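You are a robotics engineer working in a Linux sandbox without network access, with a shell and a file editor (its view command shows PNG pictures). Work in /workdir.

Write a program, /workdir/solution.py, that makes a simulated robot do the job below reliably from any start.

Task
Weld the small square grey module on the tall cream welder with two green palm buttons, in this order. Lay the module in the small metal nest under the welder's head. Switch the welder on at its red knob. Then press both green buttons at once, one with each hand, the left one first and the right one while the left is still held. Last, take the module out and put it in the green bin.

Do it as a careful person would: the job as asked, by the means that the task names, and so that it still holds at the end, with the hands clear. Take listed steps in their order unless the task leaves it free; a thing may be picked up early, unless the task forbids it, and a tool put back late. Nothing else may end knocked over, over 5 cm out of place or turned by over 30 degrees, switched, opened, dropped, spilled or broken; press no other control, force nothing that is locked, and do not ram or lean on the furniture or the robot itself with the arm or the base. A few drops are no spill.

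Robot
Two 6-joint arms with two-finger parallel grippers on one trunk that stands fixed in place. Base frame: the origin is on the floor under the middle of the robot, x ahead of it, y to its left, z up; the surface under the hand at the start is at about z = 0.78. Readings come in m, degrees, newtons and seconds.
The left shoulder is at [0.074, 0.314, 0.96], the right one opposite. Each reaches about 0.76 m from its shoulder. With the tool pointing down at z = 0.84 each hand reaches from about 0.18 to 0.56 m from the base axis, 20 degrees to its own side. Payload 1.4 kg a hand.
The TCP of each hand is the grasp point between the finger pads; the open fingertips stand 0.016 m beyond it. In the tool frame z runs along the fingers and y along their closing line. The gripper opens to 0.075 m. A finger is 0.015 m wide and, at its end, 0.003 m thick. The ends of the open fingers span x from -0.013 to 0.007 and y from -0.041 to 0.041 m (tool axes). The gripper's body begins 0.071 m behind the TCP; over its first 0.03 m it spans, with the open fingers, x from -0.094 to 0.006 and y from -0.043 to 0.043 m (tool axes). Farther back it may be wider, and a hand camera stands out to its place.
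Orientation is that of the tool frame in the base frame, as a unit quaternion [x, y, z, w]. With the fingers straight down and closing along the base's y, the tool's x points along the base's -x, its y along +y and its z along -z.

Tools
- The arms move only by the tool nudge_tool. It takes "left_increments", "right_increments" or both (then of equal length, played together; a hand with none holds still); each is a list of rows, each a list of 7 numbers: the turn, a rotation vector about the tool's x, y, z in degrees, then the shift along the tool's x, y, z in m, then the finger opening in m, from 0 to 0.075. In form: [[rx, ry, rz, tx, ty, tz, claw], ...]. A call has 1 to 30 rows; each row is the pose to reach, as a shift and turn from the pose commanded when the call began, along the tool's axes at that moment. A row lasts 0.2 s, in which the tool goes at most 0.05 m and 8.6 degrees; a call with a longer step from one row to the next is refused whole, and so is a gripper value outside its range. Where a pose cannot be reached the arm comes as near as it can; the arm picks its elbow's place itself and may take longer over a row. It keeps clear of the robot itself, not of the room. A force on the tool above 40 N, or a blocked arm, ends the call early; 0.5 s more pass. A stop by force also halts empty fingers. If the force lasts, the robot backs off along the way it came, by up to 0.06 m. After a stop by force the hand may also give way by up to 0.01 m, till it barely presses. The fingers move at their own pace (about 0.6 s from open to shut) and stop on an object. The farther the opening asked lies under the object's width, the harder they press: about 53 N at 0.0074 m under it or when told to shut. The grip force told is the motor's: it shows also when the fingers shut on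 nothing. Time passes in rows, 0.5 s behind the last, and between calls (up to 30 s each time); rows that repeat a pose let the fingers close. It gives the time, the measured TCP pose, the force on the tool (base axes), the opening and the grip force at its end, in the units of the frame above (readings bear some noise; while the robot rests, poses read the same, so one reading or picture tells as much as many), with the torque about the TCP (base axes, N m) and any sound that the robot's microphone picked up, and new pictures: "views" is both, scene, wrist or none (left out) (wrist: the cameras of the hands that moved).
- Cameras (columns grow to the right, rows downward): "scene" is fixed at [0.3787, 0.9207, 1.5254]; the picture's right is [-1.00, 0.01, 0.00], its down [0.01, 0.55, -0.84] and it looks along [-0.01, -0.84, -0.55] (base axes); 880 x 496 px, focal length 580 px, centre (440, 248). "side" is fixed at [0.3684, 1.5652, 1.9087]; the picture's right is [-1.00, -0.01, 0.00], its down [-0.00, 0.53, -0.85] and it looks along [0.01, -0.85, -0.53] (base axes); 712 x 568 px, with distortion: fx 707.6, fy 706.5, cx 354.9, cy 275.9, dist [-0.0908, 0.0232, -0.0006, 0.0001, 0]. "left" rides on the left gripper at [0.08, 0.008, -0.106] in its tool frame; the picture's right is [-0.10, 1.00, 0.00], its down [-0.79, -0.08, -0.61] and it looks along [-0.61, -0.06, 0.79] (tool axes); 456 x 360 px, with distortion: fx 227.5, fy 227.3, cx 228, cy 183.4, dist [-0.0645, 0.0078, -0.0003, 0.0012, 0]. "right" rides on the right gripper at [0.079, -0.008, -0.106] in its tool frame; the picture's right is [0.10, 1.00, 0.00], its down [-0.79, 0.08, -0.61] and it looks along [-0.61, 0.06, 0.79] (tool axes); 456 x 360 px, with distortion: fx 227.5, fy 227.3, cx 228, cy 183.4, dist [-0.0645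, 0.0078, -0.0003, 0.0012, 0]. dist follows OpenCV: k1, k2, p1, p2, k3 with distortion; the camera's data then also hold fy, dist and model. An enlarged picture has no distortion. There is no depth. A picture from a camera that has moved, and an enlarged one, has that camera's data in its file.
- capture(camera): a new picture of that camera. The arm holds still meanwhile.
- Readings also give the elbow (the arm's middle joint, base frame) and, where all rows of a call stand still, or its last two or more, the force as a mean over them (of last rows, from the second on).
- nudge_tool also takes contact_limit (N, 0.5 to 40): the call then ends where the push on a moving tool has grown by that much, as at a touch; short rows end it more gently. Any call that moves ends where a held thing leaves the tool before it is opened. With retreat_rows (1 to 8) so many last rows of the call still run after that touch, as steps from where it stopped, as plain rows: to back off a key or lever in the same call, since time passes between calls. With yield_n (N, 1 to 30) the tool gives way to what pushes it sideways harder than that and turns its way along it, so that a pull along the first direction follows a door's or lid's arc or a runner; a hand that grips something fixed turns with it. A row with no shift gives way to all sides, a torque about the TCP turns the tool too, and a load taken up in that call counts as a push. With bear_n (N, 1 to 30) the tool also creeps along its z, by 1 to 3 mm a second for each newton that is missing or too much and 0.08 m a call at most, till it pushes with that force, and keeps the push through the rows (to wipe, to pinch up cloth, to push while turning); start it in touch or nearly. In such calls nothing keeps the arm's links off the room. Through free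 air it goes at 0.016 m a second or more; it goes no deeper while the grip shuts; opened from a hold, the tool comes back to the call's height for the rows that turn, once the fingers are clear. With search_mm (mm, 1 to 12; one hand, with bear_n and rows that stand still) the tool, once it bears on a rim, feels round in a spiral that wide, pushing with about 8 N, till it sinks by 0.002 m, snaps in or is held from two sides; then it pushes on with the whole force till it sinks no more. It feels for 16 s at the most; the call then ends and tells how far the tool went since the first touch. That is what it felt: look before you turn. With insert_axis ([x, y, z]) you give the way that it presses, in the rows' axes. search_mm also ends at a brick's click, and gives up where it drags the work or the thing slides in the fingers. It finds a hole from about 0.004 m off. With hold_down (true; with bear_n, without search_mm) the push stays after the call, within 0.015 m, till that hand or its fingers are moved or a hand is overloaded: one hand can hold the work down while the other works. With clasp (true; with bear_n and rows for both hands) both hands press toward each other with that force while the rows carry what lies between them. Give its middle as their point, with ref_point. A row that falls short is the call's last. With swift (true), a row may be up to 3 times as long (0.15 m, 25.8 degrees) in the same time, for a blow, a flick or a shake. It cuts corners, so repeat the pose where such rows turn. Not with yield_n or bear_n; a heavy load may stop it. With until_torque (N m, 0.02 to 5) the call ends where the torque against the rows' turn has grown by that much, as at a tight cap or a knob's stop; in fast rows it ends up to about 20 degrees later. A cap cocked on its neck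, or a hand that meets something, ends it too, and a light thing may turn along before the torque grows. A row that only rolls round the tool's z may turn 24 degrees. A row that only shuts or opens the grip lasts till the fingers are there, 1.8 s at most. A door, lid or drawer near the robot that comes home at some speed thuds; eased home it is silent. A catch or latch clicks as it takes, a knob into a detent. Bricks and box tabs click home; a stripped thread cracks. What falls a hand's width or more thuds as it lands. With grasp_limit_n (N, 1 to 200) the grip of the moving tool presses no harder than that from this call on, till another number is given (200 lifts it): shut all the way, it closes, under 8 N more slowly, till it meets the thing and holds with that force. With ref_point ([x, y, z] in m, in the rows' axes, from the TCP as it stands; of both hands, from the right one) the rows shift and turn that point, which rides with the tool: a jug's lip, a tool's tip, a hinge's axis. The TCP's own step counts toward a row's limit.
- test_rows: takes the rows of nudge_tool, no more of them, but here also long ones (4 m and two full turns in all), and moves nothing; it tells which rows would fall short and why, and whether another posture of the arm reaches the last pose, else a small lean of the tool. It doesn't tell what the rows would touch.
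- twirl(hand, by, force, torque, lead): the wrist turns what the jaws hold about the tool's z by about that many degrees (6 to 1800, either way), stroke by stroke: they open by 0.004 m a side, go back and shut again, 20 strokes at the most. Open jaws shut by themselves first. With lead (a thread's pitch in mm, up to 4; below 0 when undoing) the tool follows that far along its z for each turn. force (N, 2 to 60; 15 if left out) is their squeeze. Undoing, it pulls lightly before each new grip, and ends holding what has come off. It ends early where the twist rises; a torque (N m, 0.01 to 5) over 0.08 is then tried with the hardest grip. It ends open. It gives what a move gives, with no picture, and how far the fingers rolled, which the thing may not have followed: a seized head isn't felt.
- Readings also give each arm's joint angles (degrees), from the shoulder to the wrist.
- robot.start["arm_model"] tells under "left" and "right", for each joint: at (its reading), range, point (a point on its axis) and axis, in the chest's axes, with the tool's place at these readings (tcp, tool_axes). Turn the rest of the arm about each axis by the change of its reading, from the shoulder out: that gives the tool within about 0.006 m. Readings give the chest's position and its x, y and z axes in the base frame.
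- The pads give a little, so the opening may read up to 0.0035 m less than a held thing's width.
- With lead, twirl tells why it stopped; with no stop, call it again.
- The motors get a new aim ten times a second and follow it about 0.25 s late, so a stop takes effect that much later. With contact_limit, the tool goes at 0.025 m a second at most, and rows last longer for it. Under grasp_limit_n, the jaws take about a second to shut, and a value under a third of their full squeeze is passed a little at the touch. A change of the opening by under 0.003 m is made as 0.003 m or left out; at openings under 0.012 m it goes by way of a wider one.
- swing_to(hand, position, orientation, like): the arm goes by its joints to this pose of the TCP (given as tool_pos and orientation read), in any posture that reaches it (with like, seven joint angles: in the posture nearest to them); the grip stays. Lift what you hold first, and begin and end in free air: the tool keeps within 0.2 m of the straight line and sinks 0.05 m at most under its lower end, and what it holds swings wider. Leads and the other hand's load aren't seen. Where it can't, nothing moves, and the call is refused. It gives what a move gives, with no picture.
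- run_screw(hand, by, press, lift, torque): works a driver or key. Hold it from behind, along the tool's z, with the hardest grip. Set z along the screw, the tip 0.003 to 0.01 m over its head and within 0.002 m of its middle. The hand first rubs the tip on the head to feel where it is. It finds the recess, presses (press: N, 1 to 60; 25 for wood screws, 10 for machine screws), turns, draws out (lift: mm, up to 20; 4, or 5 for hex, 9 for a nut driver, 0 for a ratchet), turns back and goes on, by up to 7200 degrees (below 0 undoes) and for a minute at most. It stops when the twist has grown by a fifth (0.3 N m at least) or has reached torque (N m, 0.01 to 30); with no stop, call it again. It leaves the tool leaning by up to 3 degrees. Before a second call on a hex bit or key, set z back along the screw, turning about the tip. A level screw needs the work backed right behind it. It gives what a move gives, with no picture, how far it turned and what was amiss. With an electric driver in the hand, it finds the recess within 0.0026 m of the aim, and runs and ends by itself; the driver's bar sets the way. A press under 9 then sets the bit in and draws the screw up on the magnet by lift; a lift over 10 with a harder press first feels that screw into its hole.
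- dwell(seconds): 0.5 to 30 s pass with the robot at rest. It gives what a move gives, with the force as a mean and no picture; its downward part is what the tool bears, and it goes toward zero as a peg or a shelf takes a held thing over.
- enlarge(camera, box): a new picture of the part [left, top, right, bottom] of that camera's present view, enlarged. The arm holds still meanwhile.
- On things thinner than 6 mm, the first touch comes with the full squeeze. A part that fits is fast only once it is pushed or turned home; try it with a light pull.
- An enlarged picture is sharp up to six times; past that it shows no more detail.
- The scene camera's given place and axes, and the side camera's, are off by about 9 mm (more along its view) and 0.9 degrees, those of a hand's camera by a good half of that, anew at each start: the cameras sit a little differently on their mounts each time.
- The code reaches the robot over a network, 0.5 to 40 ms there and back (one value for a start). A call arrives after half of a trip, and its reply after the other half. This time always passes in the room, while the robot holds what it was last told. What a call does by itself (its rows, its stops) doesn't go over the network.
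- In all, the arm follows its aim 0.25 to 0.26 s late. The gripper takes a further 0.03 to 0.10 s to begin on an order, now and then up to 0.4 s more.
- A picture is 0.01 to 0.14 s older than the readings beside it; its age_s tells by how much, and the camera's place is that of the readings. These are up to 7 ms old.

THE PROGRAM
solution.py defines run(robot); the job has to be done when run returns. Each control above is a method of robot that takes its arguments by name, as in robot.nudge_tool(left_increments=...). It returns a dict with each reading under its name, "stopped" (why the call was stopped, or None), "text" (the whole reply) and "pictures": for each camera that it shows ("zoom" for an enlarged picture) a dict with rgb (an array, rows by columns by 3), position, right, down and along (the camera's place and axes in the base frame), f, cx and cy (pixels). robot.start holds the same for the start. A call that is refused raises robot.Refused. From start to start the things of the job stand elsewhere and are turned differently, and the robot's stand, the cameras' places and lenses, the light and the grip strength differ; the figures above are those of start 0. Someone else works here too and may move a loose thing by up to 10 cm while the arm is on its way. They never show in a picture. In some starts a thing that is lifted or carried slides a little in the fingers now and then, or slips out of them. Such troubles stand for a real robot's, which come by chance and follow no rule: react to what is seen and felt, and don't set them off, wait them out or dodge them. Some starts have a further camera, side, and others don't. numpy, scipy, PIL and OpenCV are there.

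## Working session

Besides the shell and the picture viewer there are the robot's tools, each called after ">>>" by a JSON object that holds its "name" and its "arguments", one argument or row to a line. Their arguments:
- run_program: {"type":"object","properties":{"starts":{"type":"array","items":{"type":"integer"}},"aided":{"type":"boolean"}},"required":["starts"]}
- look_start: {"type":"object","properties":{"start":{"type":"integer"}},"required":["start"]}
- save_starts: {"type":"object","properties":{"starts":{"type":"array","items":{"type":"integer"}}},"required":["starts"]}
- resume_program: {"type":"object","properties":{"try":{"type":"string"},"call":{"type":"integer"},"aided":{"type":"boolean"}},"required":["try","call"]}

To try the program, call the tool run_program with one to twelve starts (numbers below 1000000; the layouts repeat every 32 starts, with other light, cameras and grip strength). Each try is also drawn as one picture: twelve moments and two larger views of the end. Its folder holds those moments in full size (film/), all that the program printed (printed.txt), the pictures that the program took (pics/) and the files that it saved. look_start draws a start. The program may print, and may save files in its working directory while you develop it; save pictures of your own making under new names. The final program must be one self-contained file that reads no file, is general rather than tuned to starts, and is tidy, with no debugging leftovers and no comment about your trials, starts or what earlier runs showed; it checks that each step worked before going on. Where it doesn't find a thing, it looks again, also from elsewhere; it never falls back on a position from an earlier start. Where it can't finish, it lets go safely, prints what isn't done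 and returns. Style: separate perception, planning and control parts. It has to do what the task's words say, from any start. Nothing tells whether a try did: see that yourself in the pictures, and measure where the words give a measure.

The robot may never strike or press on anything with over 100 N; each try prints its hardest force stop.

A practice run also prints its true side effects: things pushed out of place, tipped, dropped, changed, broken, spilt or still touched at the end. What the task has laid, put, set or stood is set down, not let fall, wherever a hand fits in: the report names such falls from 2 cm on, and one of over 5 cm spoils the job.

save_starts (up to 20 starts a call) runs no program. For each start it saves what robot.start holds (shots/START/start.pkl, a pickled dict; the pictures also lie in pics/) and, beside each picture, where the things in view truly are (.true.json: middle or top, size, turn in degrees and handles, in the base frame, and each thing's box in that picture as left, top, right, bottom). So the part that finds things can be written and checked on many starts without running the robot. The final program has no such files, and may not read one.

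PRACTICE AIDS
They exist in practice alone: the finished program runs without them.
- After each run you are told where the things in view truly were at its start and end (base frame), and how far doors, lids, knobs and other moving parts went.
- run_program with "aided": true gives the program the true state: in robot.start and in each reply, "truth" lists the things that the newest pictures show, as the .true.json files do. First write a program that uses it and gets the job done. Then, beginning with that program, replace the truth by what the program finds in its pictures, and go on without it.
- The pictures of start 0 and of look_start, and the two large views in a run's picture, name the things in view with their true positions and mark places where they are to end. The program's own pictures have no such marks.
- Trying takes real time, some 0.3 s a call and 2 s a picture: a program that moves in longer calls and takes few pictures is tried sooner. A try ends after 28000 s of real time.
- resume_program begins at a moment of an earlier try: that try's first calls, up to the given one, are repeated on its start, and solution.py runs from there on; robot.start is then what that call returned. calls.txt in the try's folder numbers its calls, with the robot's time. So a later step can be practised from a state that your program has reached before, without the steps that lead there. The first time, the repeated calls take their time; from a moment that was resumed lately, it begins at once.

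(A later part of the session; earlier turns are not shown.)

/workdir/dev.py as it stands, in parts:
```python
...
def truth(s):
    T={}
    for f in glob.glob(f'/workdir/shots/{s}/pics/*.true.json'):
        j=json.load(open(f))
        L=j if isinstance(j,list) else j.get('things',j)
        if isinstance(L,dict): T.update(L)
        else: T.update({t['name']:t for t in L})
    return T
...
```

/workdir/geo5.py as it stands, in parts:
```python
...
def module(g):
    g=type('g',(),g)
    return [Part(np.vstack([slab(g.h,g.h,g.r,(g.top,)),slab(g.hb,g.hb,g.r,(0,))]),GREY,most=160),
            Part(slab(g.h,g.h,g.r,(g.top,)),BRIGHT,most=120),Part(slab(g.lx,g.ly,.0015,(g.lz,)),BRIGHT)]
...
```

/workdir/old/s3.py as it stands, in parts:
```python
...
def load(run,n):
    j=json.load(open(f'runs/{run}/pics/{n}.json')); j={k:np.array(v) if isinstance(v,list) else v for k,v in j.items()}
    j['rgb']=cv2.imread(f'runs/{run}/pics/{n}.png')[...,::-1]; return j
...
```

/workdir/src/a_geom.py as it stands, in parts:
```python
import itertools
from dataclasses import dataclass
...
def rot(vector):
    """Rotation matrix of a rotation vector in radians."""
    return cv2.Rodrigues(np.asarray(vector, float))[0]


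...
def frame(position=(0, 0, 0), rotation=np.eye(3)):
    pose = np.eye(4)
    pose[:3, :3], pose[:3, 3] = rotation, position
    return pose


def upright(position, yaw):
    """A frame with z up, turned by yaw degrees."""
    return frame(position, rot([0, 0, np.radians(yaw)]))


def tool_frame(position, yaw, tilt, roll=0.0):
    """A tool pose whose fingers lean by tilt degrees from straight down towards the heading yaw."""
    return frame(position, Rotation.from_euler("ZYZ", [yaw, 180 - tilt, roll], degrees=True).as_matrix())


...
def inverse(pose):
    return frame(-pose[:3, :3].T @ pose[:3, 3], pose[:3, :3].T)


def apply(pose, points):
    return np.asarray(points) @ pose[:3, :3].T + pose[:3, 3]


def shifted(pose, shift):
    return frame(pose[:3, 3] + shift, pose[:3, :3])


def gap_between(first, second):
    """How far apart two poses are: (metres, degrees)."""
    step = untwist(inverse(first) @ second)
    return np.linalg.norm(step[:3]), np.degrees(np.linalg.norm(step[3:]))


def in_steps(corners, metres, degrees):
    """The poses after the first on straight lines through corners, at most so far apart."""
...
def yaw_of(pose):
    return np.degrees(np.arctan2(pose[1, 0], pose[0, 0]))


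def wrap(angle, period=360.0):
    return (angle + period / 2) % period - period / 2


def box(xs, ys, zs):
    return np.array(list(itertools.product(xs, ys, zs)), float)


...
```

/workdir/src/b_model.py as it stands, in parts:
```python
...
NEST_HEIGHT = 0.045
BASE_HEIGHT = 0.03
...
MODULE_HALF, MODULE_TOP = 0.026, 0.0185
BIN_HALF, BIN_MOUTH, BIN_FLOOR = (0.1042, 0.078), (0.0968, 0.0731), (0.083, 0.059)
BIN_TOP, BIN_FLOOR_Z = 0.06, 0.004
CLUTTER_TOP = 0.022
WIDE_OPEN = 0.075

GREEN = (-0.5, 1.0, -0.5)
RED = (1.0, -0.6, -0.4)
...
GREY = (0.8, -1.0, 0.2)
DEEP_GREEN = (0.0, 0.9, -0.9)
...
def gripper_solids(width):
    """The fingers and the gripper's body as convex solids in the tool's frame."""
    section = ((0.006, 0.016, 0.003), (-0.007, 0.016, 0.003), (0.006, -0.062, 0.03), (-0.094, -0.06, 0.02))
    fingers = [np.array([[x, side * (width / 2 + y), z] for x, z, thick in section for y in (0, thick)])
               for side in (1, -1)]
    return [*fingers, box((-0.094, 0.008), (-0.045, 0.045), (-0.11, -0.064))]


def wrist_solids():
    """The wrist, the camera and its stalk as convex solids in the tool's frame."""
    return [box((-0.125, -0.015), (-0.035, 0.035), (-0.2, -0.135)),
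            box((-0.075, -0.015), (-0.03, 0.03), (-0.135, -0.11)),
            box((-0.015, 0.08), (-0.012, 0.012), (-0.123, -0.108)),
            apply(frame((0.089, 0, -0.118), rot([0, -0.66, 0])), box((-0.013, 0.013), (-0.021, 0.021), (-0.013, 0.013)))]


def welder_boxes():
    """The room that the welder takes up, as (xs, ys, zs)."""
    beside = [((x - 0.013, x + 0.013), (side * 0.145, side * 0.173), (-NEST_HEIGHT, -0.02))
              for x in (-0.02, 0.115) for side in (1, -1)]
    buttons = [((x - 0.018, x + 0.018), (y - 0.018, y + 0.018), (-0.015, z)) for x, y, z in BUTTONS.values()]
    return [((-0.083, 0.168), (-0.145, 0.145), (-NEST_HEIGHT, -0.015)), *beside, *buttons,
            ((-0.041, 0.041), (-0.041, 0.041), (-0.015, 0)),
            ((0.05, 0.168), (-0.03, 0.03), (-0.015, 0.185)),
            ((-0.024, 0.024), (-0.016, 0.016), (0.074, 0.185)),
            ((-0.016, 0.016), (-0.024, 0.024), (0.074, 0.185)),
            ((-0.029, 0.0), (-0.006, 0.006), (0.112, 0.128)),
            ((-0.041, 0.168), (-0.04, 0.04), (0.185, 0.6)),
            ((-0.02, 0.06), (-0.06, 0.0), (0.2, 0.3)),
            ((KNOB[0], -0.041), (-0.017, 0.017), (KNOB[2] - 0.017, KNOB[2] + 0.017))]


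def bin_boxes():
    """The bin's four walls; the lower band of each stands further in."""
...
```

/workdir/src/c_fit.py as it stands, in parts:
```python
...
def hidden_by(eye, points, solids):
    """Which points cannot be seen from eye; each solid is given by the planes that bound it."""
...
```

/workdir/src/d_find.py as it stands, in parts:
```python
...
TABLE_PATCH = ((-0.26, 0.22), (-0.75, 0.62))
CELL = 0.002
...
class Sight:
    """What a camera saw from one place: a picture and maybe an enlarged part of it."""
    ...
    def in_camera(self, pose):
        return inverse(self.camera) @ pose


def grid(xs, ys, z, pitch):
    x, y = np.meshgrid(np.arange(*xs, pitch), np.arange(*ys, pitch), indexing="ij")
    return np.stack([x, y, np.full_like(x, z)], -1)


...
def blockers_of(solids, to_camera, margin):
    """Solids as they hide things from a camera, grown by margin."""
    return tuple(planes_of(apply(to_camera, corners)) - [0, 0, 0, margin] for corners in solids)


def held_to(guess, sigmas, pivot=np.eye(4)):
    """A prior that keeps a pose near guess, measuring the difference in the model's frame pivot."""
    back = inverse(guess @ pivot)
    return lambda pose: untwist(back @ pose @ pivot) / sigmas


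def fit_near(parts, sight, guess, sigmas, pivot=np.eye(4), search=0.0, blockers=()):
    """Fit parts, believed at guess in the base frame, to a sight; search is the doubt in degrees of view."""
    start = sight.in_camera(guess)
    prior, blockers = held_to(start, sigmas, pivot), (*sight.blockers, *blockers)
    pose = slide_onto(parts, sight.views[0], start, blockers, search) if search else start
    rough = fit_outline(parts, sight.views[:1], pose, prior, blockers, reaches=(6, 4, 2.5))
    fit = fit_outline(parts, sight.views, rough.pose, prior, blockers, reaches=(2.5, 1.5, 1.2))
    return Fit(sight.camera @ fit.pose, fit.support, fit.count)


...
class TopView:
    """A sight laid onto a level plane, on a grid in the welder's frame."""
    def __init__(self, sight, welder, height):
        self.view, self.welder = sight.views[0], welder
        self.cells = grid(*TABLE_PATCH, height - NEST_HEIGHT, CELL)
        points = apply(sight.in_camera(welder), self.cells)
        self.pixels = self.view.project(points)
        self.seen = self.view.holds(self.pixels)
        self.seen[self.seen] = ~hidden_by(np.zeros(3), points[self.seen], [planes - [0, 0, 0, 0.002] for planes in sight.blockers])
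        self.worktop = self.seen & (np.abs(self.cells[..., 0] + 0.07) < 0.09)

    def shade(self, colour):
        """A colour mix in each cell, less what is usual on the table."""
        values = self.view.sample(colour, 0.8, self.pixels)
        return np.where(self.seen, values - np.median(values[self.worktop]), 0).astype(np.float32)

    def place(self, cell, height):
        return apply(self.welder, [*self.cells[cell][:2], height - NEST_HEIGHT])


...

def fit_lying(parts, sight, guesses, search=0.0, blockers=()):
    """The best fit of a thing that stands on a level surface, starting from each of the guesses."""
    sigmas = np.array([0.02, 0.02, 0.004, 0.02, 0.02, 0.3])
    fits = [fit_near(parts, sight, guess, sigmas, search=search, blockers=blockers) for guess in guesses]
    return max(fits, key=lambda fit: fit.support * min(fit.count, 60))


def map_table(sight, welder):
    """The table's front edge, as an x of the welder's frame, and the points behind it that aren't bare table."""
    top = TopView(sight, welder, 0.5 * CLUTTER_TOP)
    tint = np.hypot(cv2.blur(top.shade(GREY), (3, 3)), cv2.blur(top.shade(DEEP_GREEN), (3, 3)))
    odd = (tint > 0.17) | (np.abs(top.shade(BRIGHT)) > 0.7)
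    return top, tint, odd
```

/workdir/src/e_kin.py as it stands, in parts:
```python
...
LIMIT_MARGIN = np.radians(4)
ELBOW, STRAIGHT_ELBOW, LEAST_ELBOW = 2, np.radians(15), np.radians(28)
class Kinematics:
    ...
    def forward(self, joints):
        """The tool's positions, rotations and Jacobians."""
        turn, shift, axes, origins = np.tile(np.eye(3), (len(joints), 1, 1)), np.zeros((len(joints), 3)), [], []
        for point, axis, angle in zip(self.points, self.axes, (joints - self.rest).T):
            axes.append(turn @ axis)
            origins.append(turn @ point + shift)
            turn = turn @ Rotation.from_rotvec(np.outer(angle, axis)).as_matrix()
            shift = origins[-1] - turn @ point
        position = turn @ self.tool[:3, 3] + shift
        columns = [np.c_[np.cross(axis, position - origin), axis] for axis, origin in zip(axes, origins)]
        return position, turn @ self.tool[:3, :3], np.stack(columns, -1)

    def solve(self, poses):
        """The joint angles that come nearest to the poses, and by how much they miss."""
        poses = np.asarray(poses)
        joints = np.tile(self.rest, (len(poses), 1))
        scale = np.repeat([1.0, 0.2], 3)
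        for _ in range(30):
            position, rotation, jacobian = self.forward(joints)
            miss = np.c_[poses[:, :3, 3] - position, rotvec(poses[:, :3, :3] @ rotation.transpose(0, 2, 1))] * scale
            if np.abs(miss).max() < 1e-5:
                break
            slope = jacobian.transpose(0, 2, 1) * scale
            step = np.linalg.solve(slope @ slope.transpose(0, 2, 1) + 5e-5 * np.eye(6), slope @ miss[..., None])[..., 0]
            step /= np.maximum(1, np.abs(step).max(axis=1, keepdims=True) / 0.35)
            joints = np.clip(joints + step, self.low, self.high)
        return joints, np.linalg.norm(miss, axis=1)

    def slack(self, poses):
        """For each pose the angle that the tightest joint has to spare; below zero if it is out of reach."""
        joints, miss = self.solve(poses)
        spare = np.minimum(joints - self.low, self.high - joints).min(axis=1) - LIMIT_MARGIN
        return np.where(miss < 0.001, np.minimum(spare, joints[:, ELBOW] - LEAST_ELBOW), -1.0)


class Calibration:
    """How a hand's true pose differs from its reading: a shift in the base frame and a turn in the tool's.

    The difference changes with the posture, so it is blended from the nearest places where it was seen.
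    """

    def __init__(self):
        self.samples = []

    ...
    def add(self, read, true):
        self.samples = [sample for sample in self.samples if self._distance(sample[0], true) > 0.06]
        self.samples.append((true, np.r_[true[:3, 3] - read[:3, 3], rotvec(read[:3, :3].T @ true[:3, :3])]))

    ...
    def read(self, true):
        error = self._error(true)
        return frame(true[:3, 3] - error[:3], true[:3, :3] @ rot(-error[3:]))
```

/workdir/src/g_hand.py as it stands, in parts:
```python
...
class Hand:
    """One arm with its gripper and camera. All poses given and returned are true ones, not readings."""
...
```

View /workdir/tmp/b.png

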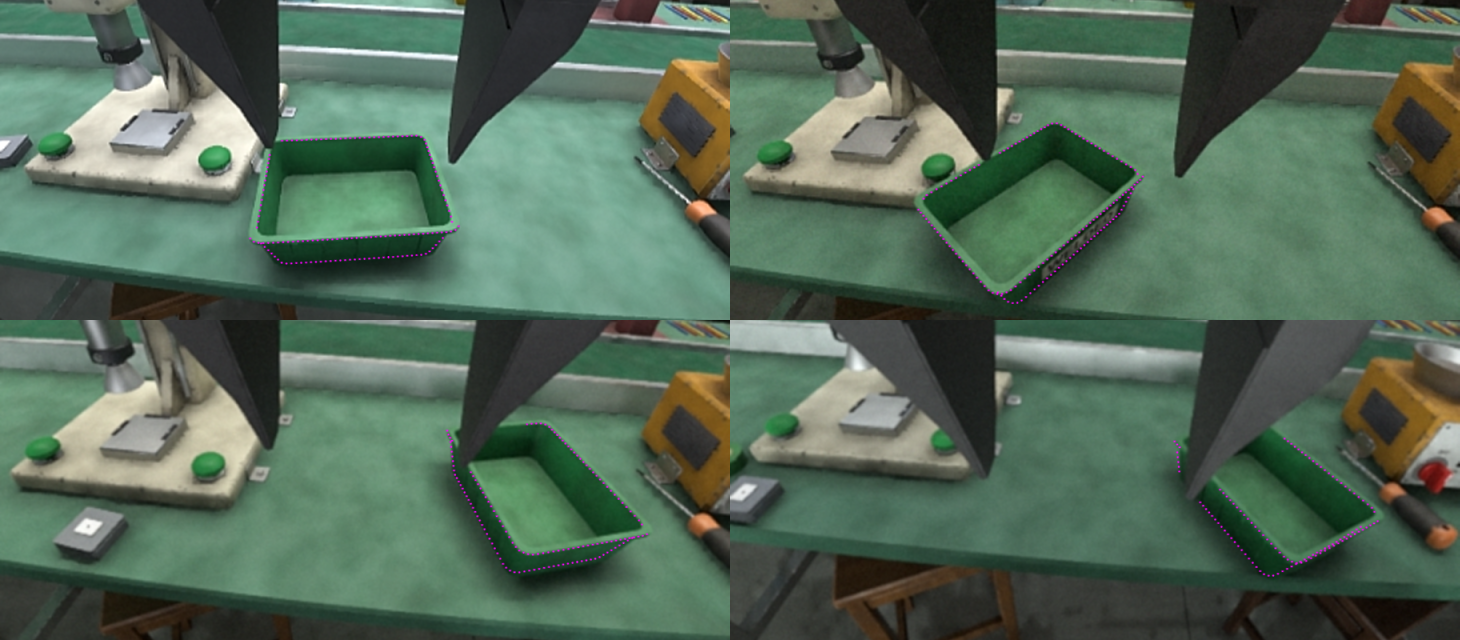

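```bash
cd /workdir && python3 - <<'EOF'
p='src/d_find.py'; s=open(p).read()
i=s.index('def map_table')
s=s[:i]+'''def map_table(sight, welder):
    """The table's front edge as an x of the welder's frame, which cells were seen, and which of them aren't bare."""
    top = TopView(sight, welder, 0.5 * CLUTTER_TOP)
    tint = np.hypot(cv2.blur(top.shade(GREY), (3, 3)), cv2.blur(top.shade(DEEP_GREEN), (3, 3)))
    odd = (tint > 0.17) & top.seen
    bare = (top.seen & ~odd).sum(axis=1) > 0.5 * np.maximum(top.seen.sum(axis=1), 40)
    front = int(np.argmax(np.convolve(bare, np.ones(8), "valid") == 8))
    edge = top.cells[front, 0, 0] if front > 3 and odd[front - 3].sum() > 20 else None
    return edge, top.seen, cv2.morphologyEx(odd.astype(np.uint8), cv2.MORPH_OPEN, np.ones((3, 3))) > 0
'''
s=s.replace('''        self.seen[self.seen] = ~hidden_by(np.zeros(3), points[self.seen], [planes - [0, 0, 0, 0.002] for planes in sight.blockers])
''','''        grown = [planes - [0, 0, 0, 0.002] for planes in sight.blockers]
        self.seen[self.seen] = ~hidden_by(np.zeros(3), points[self.seen], grown)
''')
s=s.replace('''        return inverse(self.camera) @ pose
''','''        return inverse(self.camera) @ pose

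    def without(self, solids, pose, margin):
        """The same sight, leaving out whatever these solids at pose cover."""
        return Sight(self.views, self.camera, self.blockers + blockers_of(solids, self.in_camera(pose), margin))
''')
s=s.replace("search=0.0, blockers=()):\n    \"\"\"Fit parts","search=0.0):\n    \"\"\"Fit parts")
s=s.replace("    prior, blockers = held_to(start, sigmas, pivot), (*sight.blockers, *blockers)\n","    prior, blockers = held_to(start, sigmas, pivot), sight.blockers\n")
s=s.replace("def fit_lying(parts, sight, guesses, search=0.0, blockers=()):","def fit_lying(parts, sight, guesses, search=0.0):").replace("search=search, blockers=blockers)","search=search)")
open(p,'w').write(s)

p='src/b_model.py'; s=open(p).read()
i=s.index('def wrist_solids'); j=s.index('def welder_boxes')
s=s[:i]+'''def camera_solids():
    """The hand's camera and its stalk as convex solids in the tool's frame."""
    housing = box((-0.013, 0.013), (-0.021, 0.021), (-0.013, 0.013))
    return [box((-0.015, 0.08), (-0.012, 0.012), (-0.123, -0.108)),
            apply(frame((0.089, 0, -0.118), rot([0, -0.66, 0])), housing)]


def module_solid():
    return box((-MODULE_HALF, MODULE_HALF), (-MODULE_HALF, MODULE_HALF), (0, MODULE_TOP))


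'''+s[j:]
open(p,'w').write(s)

p='src/e_kin.py'; s=open(p).read()
s=s.replace('''"""The tool's positions, rotations and Jacobians."""''','''"""The tool's positions, rotations and Jacobians, and the places of the joints."""''')
s=s.replace("np.stack(columns, -1)\n","np.stack(columns, -1), np.stack(origins, 1)\n").replace("position, rotation, jacobian = self","position, rotation, jacobian, _ = self")
i=s.index('    def slack'); j=s.index('class Calibration')
s=s[:i]+'''    def posture(self, poses):
        """The angle that the tightest joint has to spare (-1 out of reach), and balls that cover wrist and forearm."""
        joints, miss = self.solve(poses)
        spare = np.minimum(joints - self.low, self.high - joints).min(axis=1) - LIMIT_MARGIN
        slack = np.where(miss < 0.001, np.minimum(spare, joints[:, ELBOW] - LEAST_ELBOW), -1.0)
        elbow, *wrist = self.forward(joints)[3][:, ELBOW:].transpose(1, 0, 2)
        return slack, np.stack([*wrist, *(wrist[0] + part * (elbow - wrist[0]) for part in (0.25, 0.5, 0.75))], 1)


'''+s[j:]
open(p,'w').write(s)
EOF
cat > src/f_plan.py <<'EOF'


# ---------------------------------------------------------------- planning: room, routes and grips

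ARM_RADIUS = 0.05
AMPLE_ROOM, LEAST_ROOM = 0.02, 0.003
TIP_GAP = 0.0045
NEST_TILTS, NEST_SETBACK = (62.0,), 0.023
FREE_TILTS = (25.0, 32.0, 39.0, 46.0, 53.0)
STAGE_X = -0.133
BOTH_HANDS = ("left", "right")


def skin(solids, spacing=0.008):
    """Points that cover the surfaces of convex solids."""
    points = []
    for corners in solids:
        for triangle in corners[ConvexHull(corners).simplices]:
            count = int(np.ptp(triangle, axis=0).max() / (0.6 * spacing)) + 1
            mixes = [(a, b, count - a - b) for a in range(count + 1) for b in range(count + 1 - a)]
            points.append(np.array(mixes) @ triangle / count)
    points = np.vstack(points)
    return np.vstack([*solids, points[np.unique(np.rint(points / spacing), axis=0, return_index=True)[1]]])


@functools.cache
def hand_skin(width):
    return skin([*gripper_solids(width), *camera_solids()])


def box_distance(points, pose, boxes, resting):
    """How far points are from boxes at pose. Resting points may come down onto a box as near as they like."""
    local = apply(inverse(pose), points).astype(np.float32)
    nearest = np.full(points.shape[:-1], np.inf, np.float32)
    for low, high in np.sort(np.float32(boxes), axis=2).transpose(0, 2, 1):
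        gaps = np.maximum(np.maximum(low - local, local - high), 0)
        squares = np.einsum("...i,...i->...", gaps, gaps)
        nearest = np.minimum(nearest, np.where(resting & (local[..., 2] > high[2] - 0.001), np.inf, squares))
    return np.sqrt(nearest)


class Scene:
    """What is known about the workplace."""

    def __init__(self, hands, welder):
        self.hands, self.welder = hands, welder
        self.module = self.bin = self.edge = None
        self.clutter = np.zeros(grid(*TABLE_PATCH, 0, CELL).shape[:2], bool)

    def local(self, pose):
        return inverse(self.welder) @ pose

    def table_box(self):
        front = TABLE_PATCH[0][0] if self.edge is None else self.edge
        return (front, 1.0), (-2.0, 2.0), (-0.2, -NEST_HEIGHT)

    def clutter_distance(self, points):
        """Clutter is only judged by colour, so it is shunned but never rules a move out."""
        local = apply(inverse(self.welder), points)
        cells = (local[..., :2] - [TABLE_PATCH[0][0], TABLE_PATCH[1][0]]) / CELL
        flat = cv2.distanceTransform((~self.clutter).astype(np.uint8), cv2.DIST_L2, 3) * CELL
        beside = map_coordinates(flat, np.moveaxis(cells, -1, 0), order=0, mode="nearest")
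        return np.maximum(np.hypot(beside, np.maximum(local[..., 2] + NEST_HEIGHT - CLUTTER_TOP, 0)), LEAST_ROOM)

    def room(self, hand, poses, width, grip=None, working=False):
        """For each pose of a hand its distance from all else, and the slack of its joints.

        grip is that of a carried module. A working hand may have its fingertips at a surface or round the module.
        """
        poses = np.asarray(poses)
        slack, balls = hand.arm.posture([hand.calibration.read(pose) for pose in poses])
        distance, reached = np.zeros(len(poses)), slack > -1
        shape = hand_skin(round(width, 3))
        if grip is not None:
            shape = np.vstack([shape, apply(inverse(grip), skin([module_solid()], 0.01))])
        points = np.concatenate([shape @ poses[:, :3, :3].transpose(0, 2, 1) + poses[:, None, :3, 3], balls], 1)[reached]
        resting = np.r_[shape[:, 2] > -0.025, np.zeros(balls.shape[1], bool)] & working
        radii = np.r_[np.zeros(len(shape)), np.full(balls.shape[1], ARM_RADIUS)]
        things = [(self.welder, [*welder_boxes(), self.table_box()]), (self.bin, bin_boxes())]
        things += [(other.pose, HAND_BOXES) for other in self.hands.values() if other is not hand and not working]
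        if not working and grip is None:
            things.append((self.module, [((-MODULE_HALF, MODULE_HALF),) * 2 + ((0, MODULE_TOP),)]))
        gaps = [box_distance(points, pose, boxes, resting) for pose, boxes in things if pose is not None]
        distance[reached] = (np.minimum(np.min(gaps, axis=0), self.clutter_distance(points)) - radii).min(axis=1)
        return distance, slack

    def ease(self, hand, ways, width, grip=None, working=True):
        """Rates ways, each a few poses that a hand passes: up to 1 with room and reach to spare, -inf if impossible."""
        distance, slack = (values.reshape(len(ways), -1).min(axis=1)
                           for values in self.room(hand, np.concatenate(ways), width, grip, working))
        rating = 0.75 * np.minimum(distance / AMPLE_ROOM, 1) + 0.25 * np.minimum(slack / np.radians(12), 1)
        return np.where((distance >= LEAST_ROOM) & (slack >= 0), rating, -np.inf)

    def easiest(self, hand, poses, bonus=0.0):
        """The best of some poses in free air, or None."""
        rating = self.ease(hand, [[pose] for pose in poses], hand.opening, working=False) + bonus
        return poses[np.argmax(rating)] if np.isfinite(rating.max()) else None

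    def route(self, hand, goal):
        """Corners of a free way to goal, as low and as direct as there is room for."""
        ends = [self.local(hand.pose), self.local(goal)]
        width = hand.opening if hand.grip is None else 2 * MODULE_HALF
        enough = min(AMPLE_ROOM, *self.room(hand, [hand.pose, goal], width, hand.grip)[0]) - 0.002
        fronts = (np.inf, STAGE_X - 0.01) if hand.grip is not None else (np.inf, -0.16, -0.26)
        routes = [[goal]]
        for rise, front in itertools.product((0, 0.02, 0.05, 0.09, 0.15), fronts):
            height = max(end[2, 3] for end in ends) + rise
            over = [frame([min(end[0, 3], front), end[1, 3], height], end[:3, :3]) for end in ends]
            routes.append([self.welder @ over[0], self.welder @ over[1], goal])
        best = (0.0, None)
        for corners in routes:
            distance, slack = self.room(hand, in_steps([hand.pose, *corners], 0.015, 6.0), width, hand.grip)
            if slack.min() > -1 and distance.min() >= enough:
                return corners
            if slack.min() > -1 and distance.min() > best[0]:
                best = (distance.min(), corners)
        return best[1]

    def heading(self, hand, place):
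        """The yaw in which a hand's arm points at a place."""
        way = place - hand.arm.points[0]
        return np.degrees(np.arctan2(way[1], way[0]))

    def viewpoint(self, hand, place, distance, yaw=None):
        """A pose from which a hand's camera has a place in the clear, ahead of the fingertips."""
        yaw = self.heading(hand, place) if yaw is None else yaw
        choices = list(itertools.product((1.0, 1.5, 2.2), (30, 42), (0, -20, 20, -40, 40)))
        poses = [tool_frame(place, yaw + turn, tilt) @ frame((0, 0, -distance * far)) for far, tilt, turn in choices]
        return self.easiest(hand, poses, -np.array(choices) ** [1, 1, 2] @ [0.1, 0.002, 0.00005])

    def approach(self, spot, grip):
        """The poses by which a hand comes down to the module at spot, the last one being the grip."""
        pose = spot @ grip
        if self.level(spot) > BASE_HEIGHT / 2:
            lifted = shifted(pose, [0, 0, 0.016])
            return [shifted(lifted, -0.085 * spot[:3, 0]), shifted(lifted, -0.04 * spot[:3, 0]), lifted, pose]
        height = BIN_TOP + 0.018 if self.in_bin(spot) else 0.036
        return [shifted(pose, [0, 0, height * part]) for part in (1, 0.65, 0.3, 0)]

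    def level(self, spot):
        return self.local(spot)[2, 3] + NEST_HEIGHT

    def in_bin(self, spot):
        if self.bin is None:
            return False
        inside = (inverse(self.bin) @ spot)[:3, 3]
        return bool(np.all(np.abs(inside[:2]) < BIN_FLOOR) and inside[2] < BIN_TOP / 2)

    def in_nest(self, spot, tolerance):
        local = self.local(spot)
        return bool(np.all(np.abs(local[:3, 3]) < (tolerance, tolerance, 0.01)) and abs(wrap(yaw_of(local), 90)) < 6)


def grip_at(tilt, setback=None):
    """The tool's pose in the module's frame, with the fingertips just clear of what the module lies on."""
    lean = np.radians(tilt)
    setback = 0.008 * np.sin(lean) if setback is None else setback
    return tool_frame([-setback, 0, 0.016 * np.cos(lean) + 0.006 * np.sin(lean) + TIP_GAP], 0, tilt)


NEST_GRIPS = [grip_at(tilt, NEST_SETBACK) for tilt in NEST_TILTS]
FREE_GRIPS = [grip_at(tilt) for tilt in FREE_TILTS]


def quarter_turns(spot):
    """The module's frame as seen from each side that faces the robot more or less."""
    turns = [spot @ upright((0, 0, 0), 90 * quarter) for quarter in range(4)]
    return [turn for turn in turns if abs(yaw_of(turn)) < 80]


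def bin_spots(scene):
    """Places for the module on the bin's floor."""
    places = itertools.product((0, -0.02, 0.02, -0.04, 0.04), (0, -0.018, 0.018), (BIN_FLOOR_Z,))
    return [upright(apply(scene.bin, place), yaw) for place in places for yaw in (0, -15, 15, -30, 30)]


def stage_spots(scene):
    """Places on the table in front of the welder where the module can be set down to change grip or hand."""
    return [scene.welder @ upright((STAGE_X, y, -NEST_HEIGHT), yaw)
            for y in np.arange(-0.24, 0.25, 0.04) for yaw in (0, -15, 15)]


@dataclass
class Transfer:
    """One pick and place of the module; source and target are its frames as the hand sees them."""
    hand: object
    grip: np.ndarray
    source: np.ndarray
    target: np.ndarray
    rating: float


def rate_spots(scene, hand, grip, spots):
    """How well a hand with this grip can take the module from each spot or set it down there."""
    ways = [scene.approach(spot, grip) for spot in spots]
    empty = scene.ease(hand, ways, WIDE_OPEN)
    possible = np.flatnonzero(np.isfinite(empty))
    if len(possible):
        loaded = scene.ease(hand, [ways[index] for index in possible], 2 * MODULE_HALF, grip)
        empty[possible] = np.minimum(empty[possible], loaded)
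    return empty


def transfers_between(scene, sources, targets, grips):
    """The best transfer from each source to any of the targets, and the best to each target from any source."""
    nothing = Transfer(None, None, None, None, -np.inf)
    from_each, to_each = [nothing] * len(sources), [nothing] * len(targets)
    for hand, (order, grip) in itertools.product(scene.hands.values(), enumerate(grips)):
        few, many = sorted((sources, targets), key=len)
        ratings = {id(few): rate_spots(scene, hand, grip, few)}
        if not np.isfinite(ratings[id(few)].max()):
            continue
        ratings[id(many)] = rate_spots(scene, hand, grip, many)
        take, put = ratings[id(sources)], ratings[id(targets)]
        table = np.minimum.outer(take, put) + 0.2 * np.add.outer(take, put) - 0.03 * order
        table -= 0.2 * np.array([[gap_between(source, target)[0] for target in targets] for source in sources])
        for i, j in enumerate(table.argmax(axis=1)):
            if table[i, j] > from_each[i].rating:
                from_each[i] = Transfer(hand, grip, sources[i], targets[j], table[i, j])
        for j, i in enumerate(table.argmax(axis=0)):
            if table[i, j] > to_each[j].rating:
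                to_each[j] = Transfer(hand, grip, sources[i], targets[j], table[i, j])
    return from_each, to_each


def plan_transfer(scene, targets, grips):
    """The next transfer that takes the module to one of the targets, straight or by way of the table."""
    sources = quarter_turns(scene.module)
    first_grips = NEST_GRIPS if scene.level(scene.module) > BASE_HEIGHT / 2 else FREE_GRIPS
    direct = max(transfers_between(scene, sources, targets, grips)[0], key=lambda transfer: transfer.rating)
    stages = stage_spots(scene)
    there = transfers_between(scene, sources, stages, first_grips)[1]
    onward = transfers_between(scene, stages, targets, grips)[0]
    ratings = [min(one.rating, two.rating) + 0.1 * max(one.rating, two.rating, -1) for one, two in zip(there, onward)]
    best = direct if direct.rating >= max(ratings) - 0.35 else there[np.argmax(ratings)]
    return best if np.isfinite(best.rating) else None
EOF
sed -i 's/^import itertools/import functools\nimport itertools/' src/a_geom.py
python3 - <<'EOF'
p='/workdir/src/b_model.py'; s=open(p).read()
s=s.replace("WIDE_OPEN = 0.075\n","WIDE_OPEN = 0.075\nHAND_BOXES = [((-0.13, 0.01), (-0.07, 0.07), (-0.28, 0.02)), ((0, 0.11), (-0.025, 0.025), (-0.14, -0.095))]\n")
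open(p,'w').write(s)
EOF
cat > t3.py <<'EOF'
from dev import *
class R: pass
def scene_of(s):
    st=pickle.load(open(f'shots/{s}/start.pkl','rb')); T=truth(s); r=R(); r.start=st
    H={k:Hand(r,k) for k in BOTH_HANDS}
    sc=Scene(H,upright(T['ultrasonic welder nest']['top'],0)); sc.edge=-0.204
    f=lambda k: upright([*T[k]['centre'][:2],.78],T[k]['yaw'])
    sc.module=f('switch module'); sc.bin=f('parts bin')
    c=apply(sc.welder,grid(*TABLE_PATCH,0,CELL)); sc.clutter=np.linalg.norm(c[...,:2]-T['insulating tape']['centre'][:2],axis=-1)<.036
    return sc
def show(sc,t):
    if t is None: return 'NONE'
    L=sc.local(t.target); tilt=np.degrees(np.arccos(-t.grip[2,2]))
    return f'{t.hand.side[0]}{tilt:.0f} y{yaw_of(t.source):.0f}->({L[0,3]:.2f},{L[1,3]:.2f},{yaw_of(L):.0f}) r{t.rating:.2f}'
if __name__=='__main__':
  for s in range(int(sys.argv[1]),int(sys.argv[2])):
    sc=scene_of(s); out=[]; t0=time.time()
    for targets,grips,done in (([sc.welder],NEST_GRIPS,lambda: sc.in_nest(sc.module,.004)),(bin_spots(sc),FREE_GRIPS,lambda: sc.in_bin(sc.module))):
        for k in range(4):
            t=plan_transfer(sc,targets,grips); out.append(show(sc,t))
            if t is None: sc.module=sc.welder; break
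            sc.module=t.target
            if done(): break
    print(s,' | '.join(out),round(time.time()-t0),flush=True)
EOF
(python3 t3.py 0 8 > tmp/p0.txt 2>&1 &) ; python3 t3.py 8 16; sleep 5; cat tmp/p0.txt
```

```text
8 NONE | NONE 5
9 NONE | NONE 4
10 NONE | NONE 4
11 NONE | NONE 6
12 NONE | NONE 4
13 NONE | NONE 5
14 NONE | NONE 4
15 NONE | NONE 5
0 NONE | NONE 5
1 NONE | NONE 5
2 NONE | NONE 5
3 NONE | NONE 5
4 NONE | NONE 4
5 NONE | NONE 6
6 NONE | NONE 5
7 NONE | NONE 5
```

```bash
cd /workdir && cat > t4.py <<'EOF'
from t3 import *
sc=scene_of(8); h=sc.hands['left']
for tilt in (58,60,62,64):
  g=grip_at(tilt,.023)
  for p in sc.approach(sc.welder,g)[::-1][:3]:
    out=[]
    for w in (.075,.052):
        sh=hand_skin(w); P=apply(p,sh); rest=sh[:,2]>-.025
        d=[box_distance(P,sc.welder,[b],rest) for b in welder_boxes()+[sc.table_box()]]
        k=np.argmin([x.min() for x in d]); out.append((k,round(float(d[k].min()),4),sh[d[k].argmin()].round(3).tolist()))
    print(tilt,out,sc.room(h,[p],.075,None,True))
print(len(hand_skin(.075)))
EOF
python3 t4.py
```

```text
58 [(np.int64(11), 0.0009, [-0.089, 0.0, -0.064]), (np.int64(11), 0.0009, [-0.089, 0.0, -0.064])] (array([0.0009]), array([1.091]))
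58 [(np.int64(9), 0.0055, [-0.094, -0.012, -0.066]), (np.int64(10), 0.002, [-0.044, -0.026, -0.017])] (array([0.0055]), array([1.0766]))
58 [(np.int64(9), 0.0355, [-0.036, -0.038, -0.009]), (np.int64(9), 0.0299, [-0.036, -0.026, -0.009])] (array([0.0355]), array([1.0765]))
60 [(np.int64(11), 0.0047, [-0.089, 0.0, -0.064]), (np.int64(10), 0.0031, [-0.057, -0.026, -0.027])] (array([0.0047]), array([1.0959]))
60 [(np.int64(9), 0.0095, [-0.094, -0.012, -0.066]), (np.int64(10), 0.002, [-0.044, -0.026, -0.017])] (array([0.0095]), array([1.0959]))
60 [(np.int64(9), 0.0364, [-0.036, -0.038, -0.009]), (np.int64(9), 0.0311, [-0.036, -0.026, -0.009])] (array([0.0364]), array([1.0641]))
62 [(np.int64(11), 0.0086, [-0.089, 0.0, -0.064]), (np.int64(10), 0.005, [-0.057, -0.026, -0.027])] (array([0.0086]), array([1.0851]))
62 [(np.int64(10), 0.0135, [-0.039, -0.038, -0.012]), (np.int64(10), 0.0021, [-0.039, -0.026, -0.012])] (array([0.0135]), array([1.0851]))
62 [(np.int64(9), 0.0375, [-0.036, -0.038, -0.009]), (np.int64(9), 0.0323, [-0.036, -0.026, -0.009])] (array([0.0375]), array([1.0521]))
64 [(np.int64(11), 0.0123, [-0.089, 0.0, -0.064]), (np.int64(10), 0.0068, [-0.053, -0.028, -0.024])] (array([0.0123]), array([1.0535]))
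64 [(np.int64(10), 0.0135, [-0.039, -0.038, -0.012]), (np.int64(10), 0.0022, [-0.039, -0.026, -0.012])] (array([0.0135]), array([1.0748]))
64 [(np.int64(15), 0.0364, [0.103, -0.021, -0.115]), (np.int64(9), 0.0335, [-0.036, -0.026, -0.009])] (array([0.0364]), array([1.0177]))
1314
```

```bash
cd /workdir && python3 - <<'EOF'
p='/workdir/src/b_model.py'; s=open(p).read()
s=s.replace('''            ((-0.024, 0.024), (-0.016, 0.016), (0.074, 0.185)),
            ((-0.016, 0.016), (-0.024, 0.024), (0.074, 0.185)),
''','''            *(((-x, x), (-y, y), (0.074, 0.185)) for x, y in ((0.0235, 0.008), (0.017, 0.017), (0.008, 0.0235))),
''')
open(p,'w').write(s)
p='/workdir/src/f_plan.py'; s=open(p).read()
s=s.replace("NEST_TILTS, NEST_SETBACK = (62.0,), 0.023","NEST_TILTS, NEST_SETBACK = (63.0,), 0.023")
open(p,'w').write(s)
EOF
python3 t4.py | sed -n 7,12p; (python3 t3.py 0 16 > tmp/p0.txt 2>&1 &) ; python3 t3.py 16 32; sleep 15; cat tmp/p0.txt
```

```text
62 [(np.int64(12), 0.0086, [-0.089, 0.0, -0.064]), (np.int64(12), 0.0086, [-0.089, 0.0, -0.064])] (array([0.0086]), array([1.0851]))
62 [(np.int64(9), 0.014, [-0.094, -0.002, -0.066]), (np.int64(11), 0.0077, [-0.039, -0.026, -0.012])] (array([0.014]), array([1.0851]))
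62 [(np.int64(16), 0.0422, [0.103, -0.021, -0.115]), (np.int64(9), 0.036, [-0.036, -0.026, -0.009])] (array([0.0422]), array([1.0521]))
64 [(np.int64(12), 0.0123, [-0.089, 0.0, -0.064]), (np.int64(10), 0.0107, [-0.057, -0.026, -0.027])] (array([0.0123]), array([1.0535]))
64 [(np.int64(11), 0.0165, [-0.039, -0.038, -0.012]), (np.int64(10), 0.009, [-0.039, -0.026, -0.012])] (array([0.0165]), array([1.0748]))
64 [(np.int64(16), 0.0364, [0.103, -0.021, -0.115]), (np.int64(16), 0.0364, [0.103, -0.021, -0.115])] (array([0.0364]), array([1.0177]))
16 l25 y49->(-0.13,0.04,0) r1.34 | l63 y0->(0.00,0.00,0) r0.85 | l63 y0->(-0.13,0.00,0) r0.85 | r32 y0->(0.02,-0.28,0) r1.10 15
17 l63 y-6->(0.00,0.00,0) r0.85 | r63 y0->(-0.13,-0.24,0) r0.82 | r32 y0->(-0.05,-0.52,15) r0.61 13
18 l39 y0->(-0.13,0.00,0) r1.27 | l63 y0->(0.00,0.00,0) r0.85 | l63 y0->(-0.13,-0.16,0) r0.83 | r32 y0->(-0.04,-0.29,30) r0.41 12
19 l63 y-33->(0.00,0.00,0) r0.82 | l63 y0->(-0.13,-0.16,0) r0.83 | r25 y0->(-0.08,-0.32,-30) r0.73 12
20 l25 y25->(-0.13,0.00,0) r1.35 | l63 y0->(0.00,0.00,0) r0.85 | NONE 7
21 l63 y-47->(0.00,0.00,0) r0.79 | l63 y0->(-0.13,0.00,0) r0.85 | r25 y0->(-0.03,-0.36,-30) r0.96 14
22 l25 y4->(-0.13,0.00,0) r1.34 | l63 y0->(0.00,0.00,0) r0.85 | l63 y0->(-0.13,-0.04,0) r0.85 | r25 y0->(-0.05,-0.30,0) r1.34 16
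23 l63 y-1->(0.00,0.00,0) r0.84 | l63 y0->(-0.13,-0.20,15) r0.83 | r25 y15->(-0.07,-0.52,-30) r0.97 13
24 l25 y-71->(-0.13,0.00,0) r1.15 | l63 y0->(0.00,0.00,0) r0.85 | l63 y0->(-0.13,-0.16,0) r0.83 | r25 y0->(-0.03,-0.29,30) r0.66 14
25 l63 y33->(0.00,0.00,0) r0.81 | l63 y0->(-0.13,0.00,0) r0.85 | r25 y0->(-0.04,-0.28,-30) r1.13 13
26 l25 y74->(-0.13,0.00,0) r1.34 | l63 y0->(0.00,0.00,0) r0.85 | l63 y0->(-0.13,-0.24,0) r0.82 | r25 y0->(-0.01,-0.42,-30) r0.82 15
27 l63 y-6->(0.00,0.00,0) r0.84 | l63 y0->(-0.13,0.00,0) r0.85 | r32 y0->(-0.08,-0.47,0) r1.27 12
28 l63 y39->(0.00,0.00,0) r0.84 | l63 y0->(-0.13,-0.04,0) r0.85 | r25 y0->(-0.06,-0.52,-30) r0.94 13
29 NONE | l63 y0->(-0.13,-0.04,0) r0.85 | r32 y0->(-0.03,-0.32,15) r1.21 10
30 l32 y8->(-0.13,0.00,0) r1.30 | l63 y0->(0.00,0.00,0) r0.85 | l63 y0->(-0.13,-0.16,0) r0.83 | r46 y0->(-0.02,-0.30,30) r0.68 11
31 l25 y-22->(-0.13,0.00,0) r1.34 | l63 y0->(0.00,0.00,0) r0.85 | l63 y0->(-0.13,-0.16,0) r0.83 | r25 y0->(-0.10,-0.34,0) r0.71 15
0 l25 y-75->(-0.13,0.00,0) r1.35 | l63 y0->(0.00,0.00,0) r0.85 | l63 y0->(-0.13,-0.04,0) r0.85 | r25 y0->(-0.08,-0.29,0) r1.35 16
1 l63 y-16->(0.00,0.00,0) r0.81 | l63 y0->(-0.13,-0.12,0) r0.84 | r25 y0->(-0.09,-0.30,-15) r0.66 11
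2 l63 y36->(0.00,0.00,0) r0.76 | l63 y0->(-0.13,-0.08,0) r0.84 | r32 y0->(-0.05,-0.27,30) r0.82 12
3 l63 y-8->(0.00,0.00,0) r0.79 | l63 y0->(-0.13,-0.04,0) r0.85 | r25 y0->(-0.05,-0.30,30) r1.34 13
4 NONE | l63 y0->(-0.13,-0.04,0) r0.85 | r25 y0->(-0.11,-0.28,0) r1.35 11
5 l63 y10->(0.00,0.00,0) r0.84 | l63 y0->(-0.13,0.00,0) r0.85 | r25 y0->(-0.09,-0.34,0) r1.33 14
6 l63 y-28->(0.00,0.00,0) r0.84 | l63 y0->(-0.13,-0.12,15) r0.83 | r25 y15->(-0.10,-0.31,-30) r0.73 12
7 l63 y-41->(0.00,0.00,0) r0.67 | l63 y0->(-0.13,-0.12,0) r0.84 | r25 y0->(-0.09,-0.33,-30) r1.15 13
8 l25 y14->(-0.13,0.00,0) r1.19 | l63 y0->(0.00,0.00,0) r0.85 | NONE 7
9 l39 y36->(-0.13,0.00,0) r1.28 | l63 y0->(0.00,0.00,0) r0.85 | l63 y0->(-0.13,0.00,0) r0.85 | r46 y0->(0.01,-0.28,30) r0.85 12
10 l39 y1->(-0.13,0.00,0) r1.27 | l63 y0->(0.00,0.00,0) r0.85 | l63 y0->(-0.13,-0.04,0) r0.85 | r25 y0->(-0.08,-0.24,30) r1.24 12
11 l63 y-38->(0.00,0.00,0) r0.76 | l63 y0->(-0.13,-0.08,0) r0.84 | r25 y0->(-0.03,-0.39,-30) r0.90 13
12 NONE | NONE 4
13 l63 y-50->(0.00,0.00,0) r0.81 | l63 y0->(-0.13,-0.16,0) r0.83 | r25 y0->(-0.06,-0.32,15) r0.66 12
14 l25 y4->(-0.13,0.00,0) r1.34 | l63 y0->(0.00,0.00,0) r0.85 | NONE 7
15 l63 y-37->(0.00,0.00,0) r0.82 | l63 y0->(-0.13,0.00,0) r0.85 | r25 y0->(-0.09,-0.26,0) r1.35 12
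```

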